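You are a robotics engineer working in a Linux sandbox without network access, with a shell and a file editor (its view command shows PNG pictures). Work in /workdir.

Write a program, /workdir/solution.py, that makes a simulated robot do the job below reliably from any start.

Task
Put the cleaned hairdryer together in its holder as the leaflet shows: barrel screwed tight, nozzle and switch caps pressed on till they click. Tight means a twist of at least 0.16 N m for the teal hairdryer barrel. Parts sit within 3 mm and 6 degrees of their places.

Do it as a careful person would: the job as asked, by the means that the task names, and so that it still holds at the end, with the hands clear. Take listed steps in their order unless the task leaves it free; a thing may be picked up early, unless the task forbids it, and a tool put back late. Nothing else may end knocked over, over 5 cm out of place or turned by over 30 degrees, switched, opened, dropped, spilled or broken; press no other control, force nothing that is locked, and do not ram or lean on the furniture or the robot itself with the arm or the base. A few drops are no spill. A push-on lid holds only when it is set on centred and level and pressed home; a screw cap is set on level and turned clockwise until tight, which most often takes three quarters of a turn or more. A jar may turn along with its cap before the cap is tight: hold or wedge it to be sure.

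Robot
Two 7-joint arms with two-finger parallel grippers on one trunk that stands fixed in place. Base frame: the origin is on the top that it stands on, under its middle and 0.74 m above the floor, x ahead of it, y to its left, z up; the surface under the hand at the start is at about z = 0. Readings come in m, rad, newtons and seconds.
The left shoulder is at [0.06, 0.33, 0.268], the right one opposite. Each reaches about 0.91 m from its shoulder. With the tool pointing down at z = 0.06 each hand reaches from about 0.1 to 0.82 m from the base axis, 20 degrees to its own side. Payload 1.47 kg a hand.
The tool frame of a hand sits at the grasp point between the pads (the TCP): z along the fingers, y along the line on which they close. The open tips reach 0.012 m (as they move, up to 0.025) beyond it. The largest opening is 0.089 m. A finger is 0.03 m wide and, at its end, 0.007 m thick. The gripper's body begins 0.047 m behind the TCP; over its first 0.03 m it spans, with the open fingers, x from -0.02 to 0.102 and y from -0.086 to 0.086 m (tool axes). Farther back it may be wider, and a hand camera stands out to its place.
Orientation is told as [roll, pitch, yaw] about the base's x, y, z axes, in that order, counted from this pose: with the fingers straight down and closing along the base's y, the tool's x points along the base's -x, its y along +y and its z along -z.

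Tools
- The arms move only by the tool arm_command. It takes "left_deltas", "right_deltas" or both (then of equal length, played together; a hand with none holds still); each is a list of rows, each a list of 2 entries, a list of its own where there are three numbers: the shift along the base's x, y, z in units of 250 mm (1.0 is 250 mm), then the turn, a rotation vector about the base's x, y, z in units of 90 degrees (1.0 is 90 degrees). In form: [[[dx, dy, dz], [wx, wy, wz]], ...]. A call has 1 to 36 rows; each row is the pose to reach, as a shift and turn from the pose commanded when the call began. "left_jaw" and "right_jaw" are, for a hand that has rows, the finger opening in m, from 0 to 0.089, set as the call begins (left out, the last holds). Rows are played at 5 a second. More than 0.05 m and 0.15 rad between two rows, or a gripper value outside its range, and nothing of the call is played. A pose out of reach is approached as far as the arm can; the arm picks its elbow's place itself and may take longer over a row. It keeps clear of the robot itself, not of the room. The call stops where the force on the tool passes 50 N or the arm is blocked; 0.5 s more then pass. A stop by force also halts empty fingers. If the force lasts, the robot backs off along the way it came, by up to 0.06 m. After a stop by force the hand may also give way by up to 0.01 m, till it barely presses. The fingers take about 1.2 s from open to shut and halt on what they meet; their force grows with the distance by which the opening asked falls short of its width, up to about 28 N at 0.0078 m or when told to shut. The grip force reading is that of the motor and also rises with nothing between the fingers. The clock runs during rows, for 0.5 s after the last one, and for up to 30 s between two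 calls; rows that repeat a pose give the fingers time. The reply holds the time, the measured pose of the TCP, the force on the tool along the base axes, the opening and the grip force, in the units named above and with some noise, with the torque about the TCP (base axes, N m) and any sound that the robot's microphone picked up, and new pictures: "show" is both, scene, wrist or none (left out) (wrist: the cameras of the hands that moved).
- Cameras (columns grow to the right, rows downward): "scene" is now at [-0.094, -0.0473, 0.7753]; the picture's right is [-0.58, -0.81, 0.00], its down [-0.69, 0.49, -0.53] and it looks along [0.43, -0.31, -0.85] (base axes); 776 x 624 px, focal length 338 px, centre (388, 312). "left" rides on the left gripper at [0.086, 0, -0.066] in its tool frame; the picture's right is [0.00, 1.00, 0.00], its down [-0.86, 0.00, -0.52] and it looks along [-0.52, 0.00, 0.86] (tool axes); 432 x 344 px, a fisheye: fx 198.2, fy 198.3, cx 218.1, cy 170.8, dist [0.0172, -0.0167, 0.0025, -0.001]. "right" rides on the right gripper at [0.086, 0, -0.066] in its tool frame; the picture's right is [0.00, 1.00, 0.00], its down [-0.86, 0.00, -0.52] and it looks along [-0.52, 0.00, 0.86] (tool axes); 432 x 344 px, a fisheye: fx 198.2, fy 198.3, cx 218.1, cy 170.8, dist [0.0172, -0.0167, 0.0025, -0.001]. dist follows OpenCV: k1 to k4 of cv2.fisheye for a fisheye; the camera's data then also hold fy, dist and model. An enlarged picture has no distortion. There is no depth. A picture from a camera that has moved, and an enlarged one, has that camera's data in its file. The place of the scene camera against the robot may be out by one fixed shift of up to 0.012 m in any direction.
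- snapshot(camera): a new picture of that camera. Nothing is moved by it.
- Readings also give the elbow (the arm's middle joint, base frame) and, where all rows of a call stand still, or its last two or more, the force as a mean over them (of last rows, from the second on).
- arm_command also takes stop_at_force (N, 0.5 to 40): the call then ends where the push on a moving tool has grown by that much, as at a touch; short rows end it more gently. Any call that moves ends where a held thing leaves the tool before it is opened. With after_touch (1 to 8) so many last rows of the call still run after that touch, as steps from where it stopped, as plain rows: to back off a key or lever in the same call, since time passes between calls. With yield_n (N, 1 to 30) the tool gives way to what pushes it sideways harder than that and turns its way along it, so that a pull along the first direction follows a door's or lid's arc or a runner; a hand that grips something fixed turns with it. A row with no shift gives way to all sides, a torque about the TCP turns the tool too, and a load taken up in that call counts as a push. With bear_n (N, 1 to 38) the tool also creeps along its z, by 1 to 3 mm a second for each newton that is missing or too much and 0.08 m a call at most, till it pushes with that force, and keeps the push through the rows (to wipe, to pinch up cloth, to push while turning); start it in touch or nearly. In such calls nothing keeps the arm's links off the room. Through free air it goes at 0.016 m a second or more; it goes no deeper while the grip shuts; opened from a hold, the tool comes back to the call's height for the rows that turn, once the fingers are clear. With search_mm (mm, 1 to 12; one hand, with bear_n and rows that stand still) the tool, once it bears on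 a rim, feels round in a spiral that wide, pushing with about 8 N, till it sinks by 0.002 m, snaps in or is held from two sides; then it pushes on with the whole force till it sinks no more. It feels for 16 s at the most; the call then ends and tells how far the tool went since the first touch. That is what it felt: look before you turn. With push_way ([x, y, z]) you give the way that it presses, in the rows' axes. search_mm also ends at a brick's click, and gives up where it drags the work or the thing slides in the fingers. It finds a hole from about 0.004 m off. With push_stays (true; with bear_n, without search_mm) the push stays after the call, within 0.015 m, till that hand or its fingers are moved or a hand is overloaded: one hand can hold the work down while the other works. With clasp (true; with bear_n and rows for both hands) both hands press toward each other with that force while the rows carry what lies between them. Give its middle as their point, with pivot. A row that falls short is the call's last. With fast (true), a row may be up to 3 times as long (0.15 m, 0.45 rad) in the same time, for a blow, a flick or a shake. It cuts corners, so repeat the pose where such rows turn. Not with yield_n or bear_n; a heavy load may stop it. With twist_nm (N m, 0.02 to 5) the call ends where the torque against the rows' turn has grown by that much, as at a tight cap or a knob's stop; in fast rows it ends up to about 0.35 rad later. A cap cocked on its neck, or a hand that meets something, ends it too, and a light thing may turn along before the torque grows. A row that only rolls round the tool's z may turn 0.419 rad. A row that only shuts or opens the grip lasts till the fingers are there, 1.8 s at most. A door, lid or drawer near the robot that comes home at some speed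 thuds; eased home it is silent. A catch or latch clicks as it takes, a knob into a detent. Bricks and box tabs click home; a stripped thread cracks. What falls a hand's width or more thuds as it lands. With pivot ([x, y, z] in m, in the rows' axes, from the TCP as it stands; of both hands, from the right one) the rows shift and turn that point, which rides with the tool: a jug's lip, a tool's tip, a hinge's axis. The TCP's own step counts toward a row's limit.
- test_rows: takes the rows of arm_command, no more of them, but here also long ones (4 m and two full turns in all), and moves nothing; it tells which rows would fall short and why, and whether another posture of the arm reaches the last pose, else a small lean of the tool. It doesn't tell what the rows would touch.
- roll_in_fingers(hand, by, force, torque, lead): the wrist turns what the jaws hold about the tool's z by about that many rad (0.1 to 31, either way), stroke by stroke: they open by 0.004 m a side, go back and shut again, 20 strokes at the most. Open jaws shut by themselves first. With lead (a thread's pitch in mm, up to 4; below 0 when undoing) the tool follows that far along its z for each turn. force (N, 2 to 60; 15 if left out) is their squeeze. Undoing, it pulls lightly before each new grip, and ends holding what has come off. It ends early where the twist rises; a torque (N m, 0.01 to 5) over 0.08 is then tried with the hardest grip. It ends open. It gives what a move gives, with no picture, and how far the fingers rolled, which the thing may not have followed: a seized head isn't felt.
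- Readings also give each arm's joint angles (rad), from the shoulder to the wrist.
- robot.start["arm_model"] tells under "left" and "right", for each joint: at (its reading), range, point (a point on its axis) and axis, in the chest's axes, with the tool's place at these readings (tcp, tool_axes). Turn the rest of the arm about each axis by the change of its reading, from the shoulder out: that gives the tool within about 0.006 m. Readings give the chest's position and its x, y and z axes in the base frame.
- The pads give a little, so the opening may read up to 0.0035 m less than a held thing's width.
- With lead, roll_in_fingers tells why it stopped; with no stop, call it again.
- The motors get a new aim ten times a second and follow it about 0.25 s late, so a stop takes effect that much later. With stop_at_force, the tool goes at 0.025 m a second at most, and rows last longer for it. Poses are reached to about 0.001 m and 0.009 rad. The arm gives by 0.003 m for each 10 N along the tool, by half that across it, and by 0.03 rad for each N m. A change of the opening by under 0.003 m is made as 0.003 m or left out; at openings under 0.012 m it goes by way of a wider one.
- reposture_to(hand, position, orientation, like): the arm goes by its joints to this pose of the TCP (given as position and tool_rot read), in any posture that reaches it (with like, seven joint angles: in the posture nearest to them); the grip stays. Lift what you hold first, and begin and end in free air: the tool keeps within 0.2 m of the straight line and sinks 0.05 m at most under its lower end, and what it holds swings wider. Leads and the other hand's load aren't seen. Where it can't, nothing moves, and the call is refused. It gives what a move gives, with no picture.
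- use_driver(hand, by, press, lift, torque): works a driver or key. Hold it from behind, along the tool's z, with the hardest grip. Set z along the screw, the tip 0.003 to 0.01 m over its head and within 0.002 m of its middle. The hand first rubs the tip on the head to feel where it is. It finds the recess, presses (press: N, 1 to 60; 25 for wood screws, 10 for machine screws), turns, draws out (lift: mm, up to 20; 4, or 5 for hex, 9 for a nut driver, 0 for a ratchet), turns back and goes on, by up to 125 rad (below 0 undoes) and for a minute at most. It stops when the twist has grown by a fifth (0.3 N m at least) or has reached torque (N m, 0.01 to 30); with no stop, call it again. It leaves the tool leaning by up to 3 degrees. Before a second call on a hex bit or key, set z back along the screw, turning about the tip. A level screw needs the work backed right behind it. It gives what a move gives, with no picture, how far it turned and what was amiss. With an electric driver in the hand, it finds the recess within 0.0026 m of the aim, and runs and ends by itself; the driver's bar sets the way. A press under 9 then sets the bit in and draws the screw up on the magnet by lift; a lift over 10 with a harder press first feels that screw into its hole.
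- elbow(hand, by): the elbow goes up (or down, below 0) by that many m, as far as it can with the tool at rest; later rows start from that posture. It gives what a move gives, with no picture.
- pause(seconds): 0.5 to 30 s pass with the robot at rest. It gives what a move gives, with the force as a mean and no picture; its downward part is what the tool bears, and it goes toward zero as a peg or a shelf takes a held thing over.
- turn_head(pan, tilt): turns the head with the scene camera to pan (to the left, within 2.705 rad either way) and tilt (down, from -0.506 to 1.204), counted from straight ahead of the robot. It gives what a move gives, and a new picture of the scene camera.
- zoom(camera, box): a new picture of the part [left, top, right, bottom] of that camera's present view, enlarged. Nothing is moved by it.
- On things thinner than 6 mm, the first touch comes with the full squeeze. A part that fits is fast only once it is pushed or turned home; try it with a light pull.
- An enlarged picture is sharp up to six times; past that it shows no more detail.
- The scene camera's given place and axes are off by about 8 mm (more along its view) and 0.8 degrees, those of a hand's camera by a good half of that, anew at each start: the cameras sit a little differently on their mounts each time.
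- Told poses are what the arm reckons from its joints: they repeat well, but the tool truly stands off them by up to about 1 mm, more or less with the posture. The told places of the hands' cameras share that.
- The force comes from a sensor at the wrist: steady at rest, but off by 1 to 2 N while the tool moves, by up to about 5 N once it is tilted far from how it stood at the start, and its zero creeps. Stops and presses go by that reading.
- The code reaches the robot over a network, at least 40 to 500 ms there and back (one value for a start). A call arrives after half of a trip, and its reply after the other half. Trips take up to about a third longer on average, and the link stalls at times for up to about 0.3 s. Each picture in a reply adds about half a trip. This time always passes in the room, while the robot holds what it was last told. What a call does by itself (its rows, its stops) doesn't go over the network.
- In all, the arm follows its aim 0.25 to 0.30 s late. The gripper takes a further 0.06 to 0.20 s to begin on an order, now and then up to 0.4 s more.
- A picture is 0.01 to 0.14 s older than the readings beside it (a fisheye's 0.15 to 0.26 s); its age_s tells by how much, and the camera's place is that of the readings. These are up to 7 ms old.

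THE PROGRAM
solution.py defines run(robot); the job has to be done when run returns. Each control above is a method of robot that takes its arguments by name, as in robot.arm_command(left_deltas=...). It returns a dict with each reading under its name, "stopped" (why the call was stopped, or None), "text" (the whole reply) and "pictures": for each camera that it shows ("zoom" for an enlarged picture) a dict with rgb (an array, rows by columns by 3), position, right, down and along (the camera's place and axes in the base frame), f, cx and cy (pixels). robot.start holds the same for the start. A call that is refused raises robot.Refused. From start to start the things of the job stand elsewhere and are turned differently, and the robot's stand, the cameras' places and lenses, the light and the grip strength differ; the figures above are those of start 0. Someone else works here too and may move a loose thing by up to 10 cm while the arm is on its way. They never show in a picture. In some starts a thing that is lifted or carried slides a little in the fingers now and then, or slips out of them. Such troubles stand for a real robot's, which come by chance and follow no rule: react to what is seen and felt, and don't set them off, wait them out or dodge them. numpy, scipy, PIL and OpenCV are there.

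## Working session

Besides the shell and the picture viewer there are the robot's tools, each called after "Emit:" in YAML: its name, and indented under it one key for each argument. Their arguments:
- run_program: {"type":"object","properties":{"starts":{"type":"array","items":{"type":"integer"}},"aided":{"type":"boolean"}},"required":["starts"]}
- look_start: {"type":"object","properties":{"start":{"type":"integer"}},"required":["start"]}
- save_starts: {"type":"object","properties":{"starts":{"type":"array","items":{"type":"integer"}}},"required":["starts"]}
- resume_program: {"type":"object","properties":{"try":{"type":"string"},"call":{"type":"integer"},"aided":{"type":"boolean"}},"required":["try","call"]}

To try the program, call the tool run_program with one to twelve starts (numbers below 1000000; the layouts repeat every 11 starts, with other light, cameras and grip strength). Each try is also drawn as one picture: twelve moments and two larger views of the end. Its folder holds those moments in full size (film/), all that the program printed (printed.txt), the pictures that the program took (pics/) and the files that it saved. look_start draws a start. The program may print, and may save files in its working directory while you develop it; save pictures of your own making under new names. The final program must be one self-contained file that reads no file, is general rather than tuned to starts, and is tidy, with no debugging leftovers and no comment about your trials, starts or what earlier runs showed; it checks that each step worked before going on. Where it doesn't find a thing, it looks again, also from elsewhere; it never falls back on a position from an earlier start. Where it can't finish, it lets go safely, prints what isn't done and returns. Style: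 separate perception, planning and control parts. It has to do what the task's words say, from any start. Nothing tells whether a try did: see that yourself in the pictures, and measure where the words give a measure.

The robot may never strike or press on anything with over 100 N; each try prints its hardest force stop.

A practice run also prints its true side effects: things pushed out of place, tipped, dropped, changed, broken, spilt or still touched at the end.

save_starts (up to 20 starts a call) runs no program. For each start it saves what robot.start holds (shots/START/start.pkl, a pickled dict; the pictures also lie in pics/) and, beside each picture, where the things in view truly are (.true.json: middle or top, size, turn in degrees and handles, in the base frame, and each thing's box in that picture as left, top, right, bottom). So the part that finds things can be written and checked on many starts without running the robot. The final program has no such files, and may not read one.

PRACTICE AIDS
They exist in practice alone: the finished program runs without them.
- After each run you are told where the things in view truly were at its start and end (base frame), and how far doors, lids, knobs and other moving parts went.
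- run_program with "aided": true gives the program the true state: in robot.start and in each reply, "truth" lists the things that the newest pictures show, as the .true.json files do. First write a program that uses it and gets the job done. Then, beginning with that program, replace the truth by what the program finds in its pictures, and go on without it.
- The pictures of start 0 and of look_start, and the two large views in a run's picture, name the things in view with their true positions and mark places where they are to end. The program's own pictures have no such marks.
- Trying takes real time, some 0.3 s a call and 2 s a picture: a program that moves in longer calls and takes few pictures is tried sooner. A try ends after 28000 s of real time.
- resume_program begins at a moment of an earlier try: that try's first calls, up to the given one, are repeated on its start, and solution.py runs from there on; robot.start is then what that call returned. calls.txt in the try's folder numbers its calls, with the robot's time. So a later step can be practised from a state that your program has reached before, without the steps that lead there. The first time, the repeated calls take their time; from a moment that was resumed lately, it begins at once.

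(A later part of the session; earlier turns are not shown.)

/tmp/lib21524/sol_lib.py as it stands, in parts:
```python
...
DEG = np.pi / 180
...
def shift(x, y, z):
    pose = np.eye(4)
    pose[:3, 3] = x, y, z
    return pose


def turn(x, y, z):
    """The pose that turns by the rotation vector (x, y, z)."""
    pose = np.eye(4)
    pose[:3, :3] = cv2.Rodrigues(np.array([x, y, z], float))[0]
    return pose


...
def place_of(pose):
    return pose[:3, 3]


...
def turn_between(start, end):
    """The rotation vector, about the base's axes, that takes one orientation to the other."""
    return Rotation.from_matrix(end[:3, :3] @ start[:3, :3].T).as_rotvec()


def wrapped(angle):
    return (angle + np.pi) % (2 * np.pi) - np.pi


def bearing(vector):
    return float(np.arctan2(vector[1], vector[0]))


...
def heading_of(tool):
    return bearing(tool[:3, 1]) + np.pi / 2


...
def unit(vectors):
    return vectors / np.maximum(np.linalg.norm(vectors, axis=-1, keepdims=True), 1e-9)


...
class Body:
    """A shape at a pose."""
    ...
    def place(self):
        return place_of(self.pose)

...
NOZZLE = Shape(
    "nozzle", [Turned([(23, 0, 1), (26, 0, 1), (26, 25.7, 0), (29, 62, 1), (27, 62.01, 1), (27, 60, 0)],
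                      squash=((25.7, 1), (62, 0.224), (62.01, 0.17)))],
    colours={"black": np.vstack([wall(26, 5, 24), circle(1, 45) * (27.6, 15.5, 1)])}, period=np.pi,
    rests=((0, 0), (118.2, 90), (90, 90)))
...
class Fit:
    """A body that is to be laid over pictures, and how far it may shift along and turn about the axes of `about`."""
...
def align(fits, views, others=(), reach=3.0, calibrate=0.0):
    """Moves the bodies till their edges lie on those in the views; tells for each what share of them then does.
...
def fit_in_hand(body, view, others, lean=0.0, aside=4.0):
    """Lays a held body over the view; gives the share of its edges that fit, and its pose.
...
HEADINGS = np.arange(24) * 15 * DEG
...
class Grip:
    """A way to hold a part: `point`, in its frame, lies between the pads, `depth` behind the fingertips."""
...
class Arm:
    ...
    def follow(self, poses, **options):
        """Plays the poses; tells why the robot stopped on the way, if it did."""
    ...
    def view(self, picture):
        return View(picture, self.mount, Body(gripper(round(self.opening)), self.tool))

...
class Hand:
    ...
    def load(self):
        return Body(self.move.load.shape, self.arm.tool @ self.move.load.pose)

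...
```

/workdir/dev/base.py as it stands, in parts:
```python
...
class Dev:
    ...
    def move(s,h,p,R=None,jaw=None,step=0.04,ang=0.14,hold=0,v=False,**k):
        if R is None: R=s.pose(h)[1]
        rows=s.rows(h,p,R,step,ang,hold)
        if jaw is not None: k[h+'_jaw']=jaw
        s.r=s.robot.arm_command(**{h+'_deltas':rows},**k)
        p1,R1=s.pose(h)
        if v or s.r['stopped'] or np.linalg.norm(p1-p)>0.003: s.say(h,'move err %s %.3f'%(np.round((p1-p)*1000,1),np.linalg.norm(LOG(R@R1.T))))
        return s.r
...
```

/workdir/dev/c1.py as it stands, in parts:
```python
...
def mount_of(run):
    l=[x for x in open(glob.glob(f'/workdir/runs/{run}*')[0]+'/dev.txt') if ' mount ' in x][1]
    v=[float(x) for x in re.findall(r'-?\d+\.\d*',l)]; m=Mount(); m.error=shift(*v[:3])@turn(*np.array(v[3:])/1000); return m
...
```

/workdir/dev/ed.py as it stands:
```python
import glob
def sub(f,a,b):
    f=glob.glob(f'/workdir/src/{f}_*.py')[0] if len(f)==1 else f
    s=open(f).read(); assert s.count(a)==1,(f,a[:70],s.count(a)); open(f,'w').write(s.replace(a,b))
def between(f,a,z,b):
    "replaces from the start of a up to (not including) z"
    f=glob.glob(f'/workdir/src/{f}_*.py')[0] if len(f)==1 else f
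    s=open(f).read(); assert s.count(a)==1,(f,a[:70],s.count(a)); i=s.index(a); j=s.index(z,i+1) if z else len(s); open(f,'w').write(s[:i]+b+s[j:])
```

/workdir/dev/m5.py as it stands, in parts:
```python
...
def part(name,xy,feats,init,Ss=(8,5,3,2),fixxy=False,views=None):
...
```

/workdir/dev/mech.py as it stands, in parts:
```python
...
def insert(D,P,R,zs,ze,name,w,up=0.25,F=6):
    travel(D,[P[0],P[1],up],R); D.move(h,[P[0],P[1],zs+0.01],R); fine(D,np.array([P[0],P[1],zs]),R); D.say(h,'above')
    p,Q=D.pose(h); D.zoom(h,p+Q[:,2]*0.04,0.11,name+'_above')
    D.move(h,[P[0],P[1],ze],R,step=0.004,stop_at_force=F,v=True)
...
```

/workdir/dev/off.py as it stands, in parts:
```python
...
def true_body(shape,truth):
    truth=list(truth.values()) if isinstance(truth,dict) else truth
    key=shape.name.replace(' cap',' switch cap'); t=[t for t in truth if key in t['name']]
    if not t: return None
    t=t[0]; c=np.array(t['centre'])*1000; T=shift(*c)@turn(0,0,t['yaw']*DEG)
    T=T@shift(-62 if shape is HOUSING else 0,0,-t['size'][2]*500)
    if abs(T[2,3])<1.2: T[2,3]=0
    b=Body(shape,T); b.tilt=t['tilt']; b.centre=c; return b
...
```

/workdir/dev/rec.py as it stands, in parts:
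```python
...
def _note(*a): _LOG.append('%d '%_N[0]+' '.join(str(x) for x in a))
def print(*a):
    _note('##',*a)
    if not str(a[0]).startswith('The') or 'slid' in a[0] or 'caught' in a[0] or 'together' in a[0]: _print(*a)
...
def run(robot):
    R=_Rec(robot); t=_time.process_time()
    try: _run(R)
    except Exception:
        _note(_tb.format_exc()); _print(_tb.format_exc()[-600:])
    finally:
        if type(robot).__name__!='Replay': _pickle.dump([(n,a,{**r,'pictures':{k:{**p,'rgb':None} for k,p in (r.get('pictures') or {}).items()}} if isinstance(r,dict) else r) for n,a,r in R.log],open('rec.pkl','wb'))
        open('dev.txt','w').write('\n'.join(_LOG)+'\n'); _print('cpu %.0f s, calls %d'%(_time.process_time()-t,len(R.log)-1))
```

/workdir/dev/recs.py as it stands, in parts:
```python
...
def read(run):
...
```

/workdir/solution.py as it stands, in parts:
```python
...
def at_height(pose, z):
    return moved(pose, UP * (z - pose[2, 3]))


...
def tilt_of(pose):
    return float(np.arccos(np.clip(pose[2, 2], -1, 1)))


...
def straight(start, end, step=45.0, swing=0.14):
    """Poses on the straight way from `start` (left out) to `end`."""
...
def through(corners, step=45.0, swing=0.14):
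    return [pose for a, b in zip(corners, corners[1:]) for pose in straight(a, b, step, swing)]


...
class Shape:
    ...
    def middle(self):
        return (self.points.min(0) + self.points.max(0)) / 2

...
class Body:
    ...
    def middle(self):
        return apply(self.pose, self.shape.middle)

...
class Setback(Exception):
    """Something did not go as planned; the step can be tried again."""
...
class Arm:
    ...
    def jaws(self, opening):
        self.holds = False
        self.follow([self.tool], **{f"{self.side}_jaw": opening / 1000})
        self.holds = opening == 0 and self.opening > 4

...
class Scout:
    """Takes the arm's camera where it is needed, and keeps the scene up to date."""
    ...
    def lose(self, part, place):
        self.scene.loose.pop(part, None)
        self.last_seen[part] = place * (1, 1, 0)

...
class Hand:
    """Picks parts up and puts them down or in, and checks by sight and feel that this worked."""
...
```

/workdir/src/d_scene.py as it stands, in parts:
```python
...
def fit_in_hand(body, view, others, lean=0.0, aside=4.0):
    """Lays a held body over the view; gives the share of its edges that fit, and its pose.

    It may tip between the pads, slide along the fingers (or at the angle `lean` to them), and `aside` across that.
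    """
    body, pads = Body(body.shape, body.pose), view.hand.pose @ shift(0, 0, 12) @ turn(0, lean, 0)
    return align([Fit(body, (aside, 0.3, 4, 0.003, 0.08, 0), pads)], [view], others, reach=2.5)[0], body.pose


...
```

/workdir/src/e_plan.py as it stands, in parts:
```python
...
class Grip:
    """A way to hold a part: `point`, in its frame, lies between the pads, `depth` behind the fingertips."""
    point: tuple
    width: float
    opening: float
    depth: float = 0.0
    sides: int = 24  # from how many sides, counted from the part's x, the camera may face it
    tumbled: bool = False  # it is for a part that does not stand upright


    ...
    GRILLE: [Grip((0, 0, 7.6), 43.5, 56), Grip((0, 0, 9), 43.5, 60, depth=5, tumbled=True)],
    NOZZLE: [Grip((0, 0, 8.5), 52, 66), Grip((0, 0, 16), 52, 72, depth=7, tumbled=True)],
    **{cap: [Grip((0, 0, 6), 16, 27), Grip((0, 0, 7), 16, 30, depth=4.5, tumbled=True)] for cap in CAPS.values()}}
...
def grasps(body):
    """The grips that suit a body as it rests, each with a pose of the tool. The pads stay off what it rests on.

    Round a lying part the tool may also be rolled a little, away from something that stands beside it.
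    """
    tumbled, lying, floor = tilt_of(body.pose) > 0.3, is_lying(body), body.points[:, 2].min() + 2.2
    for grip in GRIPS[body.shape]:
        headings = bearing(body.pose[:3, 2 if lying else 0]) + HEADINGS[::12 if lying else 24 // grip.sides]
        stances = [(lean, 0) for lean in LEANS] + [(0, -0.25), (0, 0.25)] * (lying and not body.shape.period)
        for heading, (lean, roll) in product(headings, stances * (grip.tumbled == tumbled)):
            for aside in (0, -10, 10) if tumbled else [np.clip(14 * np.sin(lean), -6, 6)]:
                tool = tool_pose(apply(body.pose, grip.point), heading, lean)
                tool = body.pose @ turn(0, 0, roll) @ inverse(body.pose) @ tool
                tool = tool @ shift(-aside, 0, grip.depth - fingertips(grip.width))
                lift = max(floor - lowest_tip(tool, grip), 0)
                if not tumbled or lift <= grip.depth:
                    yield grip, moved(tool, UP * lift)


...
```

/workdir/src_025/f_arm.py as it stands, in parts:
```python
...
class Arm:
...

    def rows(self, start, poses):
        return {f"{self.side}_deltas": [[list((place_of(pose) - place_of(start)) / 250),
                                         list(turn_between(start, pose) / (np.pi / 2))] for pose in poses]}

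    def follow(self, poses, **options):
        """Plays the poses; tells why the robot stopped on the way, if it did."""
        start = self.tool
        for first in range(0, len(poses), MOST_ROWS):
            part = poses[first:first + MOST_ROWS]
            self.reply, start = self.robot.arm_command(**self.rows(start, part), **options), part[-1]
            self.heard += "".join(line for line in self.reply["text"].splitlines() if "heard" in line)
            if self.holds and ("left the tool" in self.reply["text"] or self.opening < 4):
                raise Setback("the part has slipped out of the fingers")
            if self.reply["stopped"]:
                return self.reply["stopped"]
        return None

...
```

```bash
cd /workdir && cp -r src src_027 && python3 - <<'E'
import sys; sys.path.insert(0,'/workdir/dev')
from ed import *
# continuous rotation vectors
between('f',"    def rows(self, start, poses):","    def follow(",'''    def rows(self, start, poses):
        """The robot's rows for the poses. A turn that grows beyond a half goes on growing, and does not flip over."""
        rows, last = [], np.zeros(3)
        for pose in poses:
            rotation = turn_between(start, pose)
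            last = min(rotation, rotation - 2 * np.pi * unit(rotation), key=lambda way: np.linalg.norm(way - last))
            rows.append([list((place_of(pose) - place_of(start)) / 250), list(last / (np.pi / 2))])
        return {f"{self.side}_deltas": rows}

''')
sub('e',"    sides: int = 24  # from how many sides, counted from the part's x, the camera may face it\n",
"""    sides: int = 24  # from how many sides, counted from the part's x, the camera may face it
    fan: int = 0  # and by how many steps of 15 degrees it may be off these
""")
sub('e',"NOZZLE: [Grip((0, 0, 8.5), 52, 66),","NOZZLE: [Grip((0, 0, 8.5), 52, 66, sides=2, fan=3),")
sub('e',"""        headings = bearing(body.pose[:3, 2 if lying else 0]) + HEADINGS[::12 if lying else 24 // grip.sides]
""","""        sides = HEADINGS[::12 if lying else 24 // grip.sides, None] + HEADINGS[1] * np.arange(-grip.fan, grip.fan + 1)
        headings = bearing(body.pose[:3, 2 if lying else 0]) + sides.ravel()
""")
sub('d',"""    It may tip between the pads, slide along the fingers (or at the angle `lean` to them), and `aside` across that.
""","""    It may tip between the pads, slide along the fingers (or at the angle `lean` to them), and `aside` across that.
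    The nozzle, which is held by its round foot, may also spin.
""")
sub('d',"""    return align([Fit(body, (aside, 0.3, 4, 0.003, 0.08, 0), pads)], [view], others, reach=2.5)[0], body.pose
""","""    slack = aside, 0.3, 4, 0.003, 0.08, 0.04 * (body.shape is NOZZLE)
    return align([Fit(body, slack, pads)], [view], others, reach=2.5)[0], body.pose
""")
E
cat > dev/t3.py <<'E'
from c1 import *
import re
for run in ('027_start33','027_start31','027_start35','027_start36','027_start37','026_start16','026_start17','026_start19','026_start21'):
    L,V,T=load(run,mount_of(run)); txt=open(glob.glob(f'/workdir/runs/{run}*')[0]+'/dev.txt').read()
    n=int(re.findall(r'(\d+) in hand nozzle',txt)[-1]); m=max(i for i in V if i<n); out=[]
    for i in (m,n):
        b=true_body(NOZZLE,V[i].truth); y=bearing(b.pose[:3,0]); tool=V[i].hand.pose
        for d in (-4,0,4):
            g=Body(NOZZLE,shift(*place_of(tool)[:2],b.place[2])@turn(0,0,y+d*DEG)); s,p=fit_in_hand(g,V[i],[],0,0.3)
            out.append('%.1f(%.2f)'%(wrapped(bearing(p[:3,0])-y)/DEG,s))
        out.append('| rel %.0f |'%(wrapped(heading_of(tool)-y)/DEG))
    print(run,*out)
E
cd dev && python3 t3.py
```

```text
027_start33 -1.1(0.70) -0.2(0.70) 3.2(0.62) | rel 120 | -0.6(0.68) 0.1(0.72) 3.6(0.55) | rel 124 |
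027_start31 -2.2(0.71) -0.1(0.81) 0.9(0.69) | rel -151 | -1.8(0.63) 0.5(0.79) 1.6(0.65) | rel -150 |
027_start35 -0.5(0.73) -0.4(0.72) 2.2(0.52) | rel 165 | -0.0(0.76) 0.1(0.75) 1.8(0.56) | rel 165 |
027_start36 -1.0(0.70) -0.3(0.68) 2.8(0.52) | rel 45 | -2.7(0.63) -0.1(0.73) 0.1(0.73) | rel 45 |
027_start37 -0.6(0.72) -0.5(0.73) -0.3(0.73) | rel 30 | -3.1(0.59) -0.1(0.75) 1.1(0.60) | rel 30 |
026_start16 -3.7(0.59) -0.2(0.71) 1.6(0.53) | rel -15 | 0.0(0.74) 0.1(0.74) 1.6(0.66) | rel -15 |
026_start17 -0.7(0.79) -0.5(0.80) 3.8(0.68) | rel 135 | -0.5(0.85) -0.4(0.85) 2.8(0.71) | rel 135 |
026_start19 -3.8(0.59) -0.4(0.78) 3.6(0.55) | rel 165 | -0.4(0.76) -0.4(0.77) 3.1(0.56) | rel 165 |
026_start21 -2.7(0.67) 0.1(0.84) 0.2(0.83) | rel 30 | -3.3(0.59) 0.0(0.84) 0.1(0.84) | rel 30 |
```

```bash
cd /workdir && python3 - <<'E'
import sys; sys.path.insert(0,'/workdir/dev')
from ed import *
between('d',"    body, pads = Body(body.shape, body.pose), view.hand.pose @ shift(0, 0, 12) @ turn(0, lean, 0)\n","\n\ndef find_in_hand",
'''    pads, spins, found = view.hand.pose @ shift(0, 0, 12) @ turn(0, lean, 0), body.shape is NOZZLE, []
    for spin in (0, -0.07, 0.07) if spins else (0,):
        fit = Fit(Body(body.shape, body.pose @ turn(0, 0, spin)), (aside, 0.3, 4, 0.003, 0.08, 0.04 * spins), pads)
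        found.append((align([fit], [view], others, reach=2.5)[0], fit.body.pose))
    return max(found, key=lambda pair: pair[0])
''')
E
cd dev && python3 t3.py; cat exp1.py; cat p1.py
```

```text
027_start33 0.1(0.70) -1.0(0.70) -0.2(0.71) | rel 120 | 0.1(0.72) 0.1(0.72) 0.1(0.72) | rel 124 |
027_start31 -0.1(0.81) -0.1(0.81) -0.1(0.81) | rel -151 | 0.5(0.79) 0.5(0.79) 0.5(0.79) | rel -150 |
027_start35 -0.5(0.73) -0.4(0.72) -0.4(0.72) | rel 165 | -0.0(0.76) 0.1(0.75) 0.1(0.75) | rel 165 |
027_start36 -1.0(0.70) -0.9(0.70) -0.2(0.68) | rel 45 | -0.2(0.74) -0.1(0.73) -0.2(0.74) | rel 45 |
027_start37 -0.5(0.73) -0.3(0.73) -0.5(0.73) | rel 30 | -0.1(0.74) -0.1(0.75) -0.0(0.75) | rel 30 |
026_start16 -0.2(0.71) -0.2(0.71) -0.2(0.71) | rel -15 | 0.0(0.74) 0.1(0.74) 0.1(0.74) | rel -15 |
026_start17 -0.5(0.80) -0.5(0.80) -0.5(0.80) | rel 135 | -0.4(0.86) -0.4(0.85) -0.4(0.85) | rel 135 |
026_start19 -0.4(0.78) -0.4(0.78) -0.4(0.78) | rel 165 | -0.4(0.76) -0.4(0.77) -0.4(0.77) | rel 165 |
026_start21 0.1(0.84) 0.1(0.84) 0.1(0.85) | rel 30 | 0.0(0.84) 0.0(0.84) 0.0(0.84) | rel 30 |

# ---- experiment: tumble parts, find them, stand them up again
def _truth(job,part):
    r=job.arm.robot.snapshot(camera='right'); key=part.name.replace(' cap',' switch cap')
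    return ([t for t in r.get('truth') or [] if key in t['name']] or [None])[0]
def _tumble(job,step,tilt,high):
    part=step.part; body=job.scene.loose[part]; job.arm.ascend(); pl=job.planner(step); opts=list(grasps(body)); C=pl.costs(opts)
    for k in np.argsort(C):
        grip,tool=opts[k]
        if not np.isfinite(C[k]) or abs(lean_of(tool))<(tilt-62.5)*DEG: continue
        m=Move(grip,way_down(tool,backed(tool)),Body(part,inverse(tool)@body.pose))
        if gripper(round(grip.width+2)).contains(m.load.points).any(): continue
        for h in high:
            goals=[(moved(g,UP*h),c) for g,c in pl.rests(m,tilt)]
            if pl.completes(m,tool,goals) and pl.fetches(m):
                job.hand.pick(m); job.hand.carry(); job.arm.go([m.tool],10); b=job.hand.release(); job.scout.lose(part,b.middle); _note('TUMBLED',part.name,tilt,h); return b.middle
    _note('no tumble',part.name)
def _exp(job):
    job.clear_idle_arm(); job.scout.find_all(); v=_VARIANT(job); _note('variant',v)
    for step in _STEPS:
        part=step.part; at=None
        for _ in range(3):
            try: at=_tumble(job,step,*((90,(2,12,25)) if v==0 else (116,(12,25,45)))); break
            except Setback as e: _note('setback',e); job.free_hand(step); job.scout.locate(step)
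        if at is None: continue
        for n in range(5):
            try:
                job.free_hand(step)
                if part not in job.scene.loose:
                    ok=job.scout.search_near(part,job.scout.last_seen[part]); job.scout.hover(job.scout.last_seen[part]); t=_truth(job,part)
                    b=job.scene.loose.get(part); _note('FOUND',part.name,b and (b.middle,round(tilt_of(b.pose)/DEG),round(bearing(b.pose[:3,2])/DEG)),'TRUTH',t and (t['centre'],t['tilt'],t['yaw']))
                    if t and t['tilt']>20:
                        c=np.array(t['centre'])*1000; job.scout.hover(c); job.scout.look_around(Body(part,shift(*(c-part.middle))),130,[-1.5,1.5]); _note('LOOKED')
                    if not ok or (t and abs(t['tilt']-tilt_of(b.pose)/DEG)>25):
                        if t: job.scene.loose[part]=Body(part,shift(*(np.array(t['centre'])*1000-part.middle)))
                        break
                if tilt_of(job.scene.loose[part].pose)<0.1: break
                job.arm.ascend(); pl=job.planner(step); m=pl.next_move([])
                if not m: break
                job.hand.pick(m); job.hand.carry(); job.check_load(pl); job.hand.set_down(); t=_truth(job,part); _note('SET',round(tilt_of(m.goal)/DEG),'TRUTH',t and (t['centre'],t['tilt'],t['yaw']))
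            except Setback as e: _note('setback',e)
_STEPS=[STEPS[i] for i in (1,2,3,4,6,7,8,9)]
_VARIANT=lambda job: 0 if job.scene.fixed[HOLDER].place[1]>-150 else 1
Job.run=_exp
Planner.seats=lambda s,m: []
# offline planner check on the true layouts
from off import *
import json,glob
CUPS={0:(335,-290),1:(335,-90),2:(335,-190),3:(335,-340),4:(335,-290),5:(335,-290),9:(285,-440),6:(335,-390),8:(335,-240),10:(335,-190),7:(335,-290)}
HEAD={}
def rest_pose(p,rest,h,c): return shift(c[0],c[1],0)@turn(0,0,h)@resting(p,rest,(0,0)).pose
def layout(i):
    T={}
    for f in glob.glob(f'/workdir/shots/{i}/pics/*.true.json'):
        d=json.load(open(f)); d=d if isinstance(d,list) else d.get('things',d)
        for t in d: T[t['name']]=t
    return T
def scene_of(i):
    T=layout(i); sc=Scene(); sc.bare=lambda p,r: True
    for p in PARTS:
        b=true_body(p,T)
        if b is None: print('missing',p.name); continue
        if b.tilt>30:
            b.pose=rest_pose(p,(95.6,0),HEAD.get(i,[t for n,t in T.items() if 'barrel' in n][0]['yaw'])*DEG,b.centre)
        sc.loose[p]=b
    return sc,T
def leaflet(i): return np.array([(CUPS[i][0]+160+0.33*z,CUPS[i][1]+{1:-7,3:29,7:0}.get(i,-30)+y,z) for y in range(-215,216,10) for z in range(0,280,7)],float)
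def P(T): return '%s h%.0f l%.0f tw%.0f'%(place_of(T).round(),heading_of(T)/DEG,lean_of(T)/DEG,ring_place(T)[1]/DEG)
if __name__=='__main__':
  for i in map(int,sys.argv[1:]):
    sc,T=scene_of(i)
    if i not in CUPS: print(i,{n:t['centre'] for n,t in T.items()}); continue
    sc.fixed[HOLDER]=Body(HOLDER,shift(*CUPS[i],0)@turn(0,0,-np.pi/2))
    sc.boards=leaflet(i)
    K=Kinematics(pickle.load(open(f'/workdir/shots/{i}/start.pkl','rb')))
    for st in STEPS:
        for n in range(4):
            t=time.time(); m=Planner(sc,st,K,lambda w:True).next_move([])
            if not m: print(i,st.part.name,'NONE',sc.loose[st.part].middle,'%.1fs'%(time.time()-t)); break
            print(i,st.part.name,P(m.fetch[-1]),'->',P(m.tool),m.seats,'top %.0f'%max(p[2,3] for p in m.carry),len(m.carry),'%.1fs'%(time.time()-t))
            if m.seats: break
            sc.loose[st.part]=Body(st.part,m.goal)
        del sc.loose[st.part]; sc.fixed[st.part]=Body(st.part,m.goal if m and m.seats else seat_of(st,sc))
```

```bash
cd /workdir && cat > dev/inject.py <<'E'

# ---- dev: drops injected into carries
_RATE=0.6; _DROPS={}; _carry=Hand.carry; _RNG=[None]
def _drop_carry(s):
    arm=s.arm; part=s.move.load.shape
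    if _RNG[0] is None: _RNG[0]=np.random.default_rng(int(arm.robot.start['pictures']['right']['rgb'].sum())+_SALT)
    if _DROPS.get(part,0)>=1 or _RNG[0].random()>_RATE: return _carry(s)
    _DROPS[part]=_DROPS.get(part,0)+1
    tool,way=arm.tool,s.move.carry
    poses=through([tool]+straight(tool,at_height(tool,way[0][2,3]),12)+way[1:],25)
    k=int(_RNG[0].integers(min(4,len(poses)-3),max(len(poses)-2,5)))
    arm.follow(poses[:k]); arm.holds=False
    arm.follow(through([arm.tool]+poses[k:k+4],25),right_jaw=min(s.move.grip.width+10,89)/1000)
    _print('INJECT',part.name,k,len(poses),s.load.middle.round()); _note('INJECT',part.name,k,len(poses),s.load.middle.round())
    s.scout.lose(part,s.load.middle); s.move=None; arm.jaws(0)
    raise Setback('dropped')
Hand.carry=_drop_carry
_locate=Scout.locate
def _seen(s,part):
    key=part.name.replace(' cap',' switch cap')
    for n,a,r in s.arm.robot.log[::-1]:
        for t in (r.get('truth') or []) if isinstance(r,dict) else []:
            if key in t['name']: return (np.array(t['centre'])*1000).round(),t['tilt'],t['yaw']
def _locate2(s,step):
    lost=step.part not in s.scene.loose
    try: _locate(s,step)
    finally:
        b=s.scene.loose.get(step.part)
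        if lost:
            m=('LOCATED',step.part.name,b and (b.middle.round(),round(tilt_of(b.pose)/DEG),round(bearing(b.pose[:3,2])/DEG)),'TRUTH',_seen(s,step.part)); _note(*m); _print(*[str(x).replace('array','') for x in m])
Scout.locate=_locate2
_SALT=0
E
cat > dev/build.sh <<'E'
#!/bin/bash
cd /workdir
if [ "$1" = clean ]; then cat src/[a-z]_*.py > solution.py; else cat src/[a-z]_*.py dev/rec.py ${1:+dev/$1.py} > solution.py; fi
python3 -m py_compile solution.py && wc -l solution.py
E
dev/build.sh inject; df -h /workdir | tail -1; du -sh runs
```

```text
1943 solution.py
/dev/vda        252G  2.7G   79G   4% /
1.3G	runs
```

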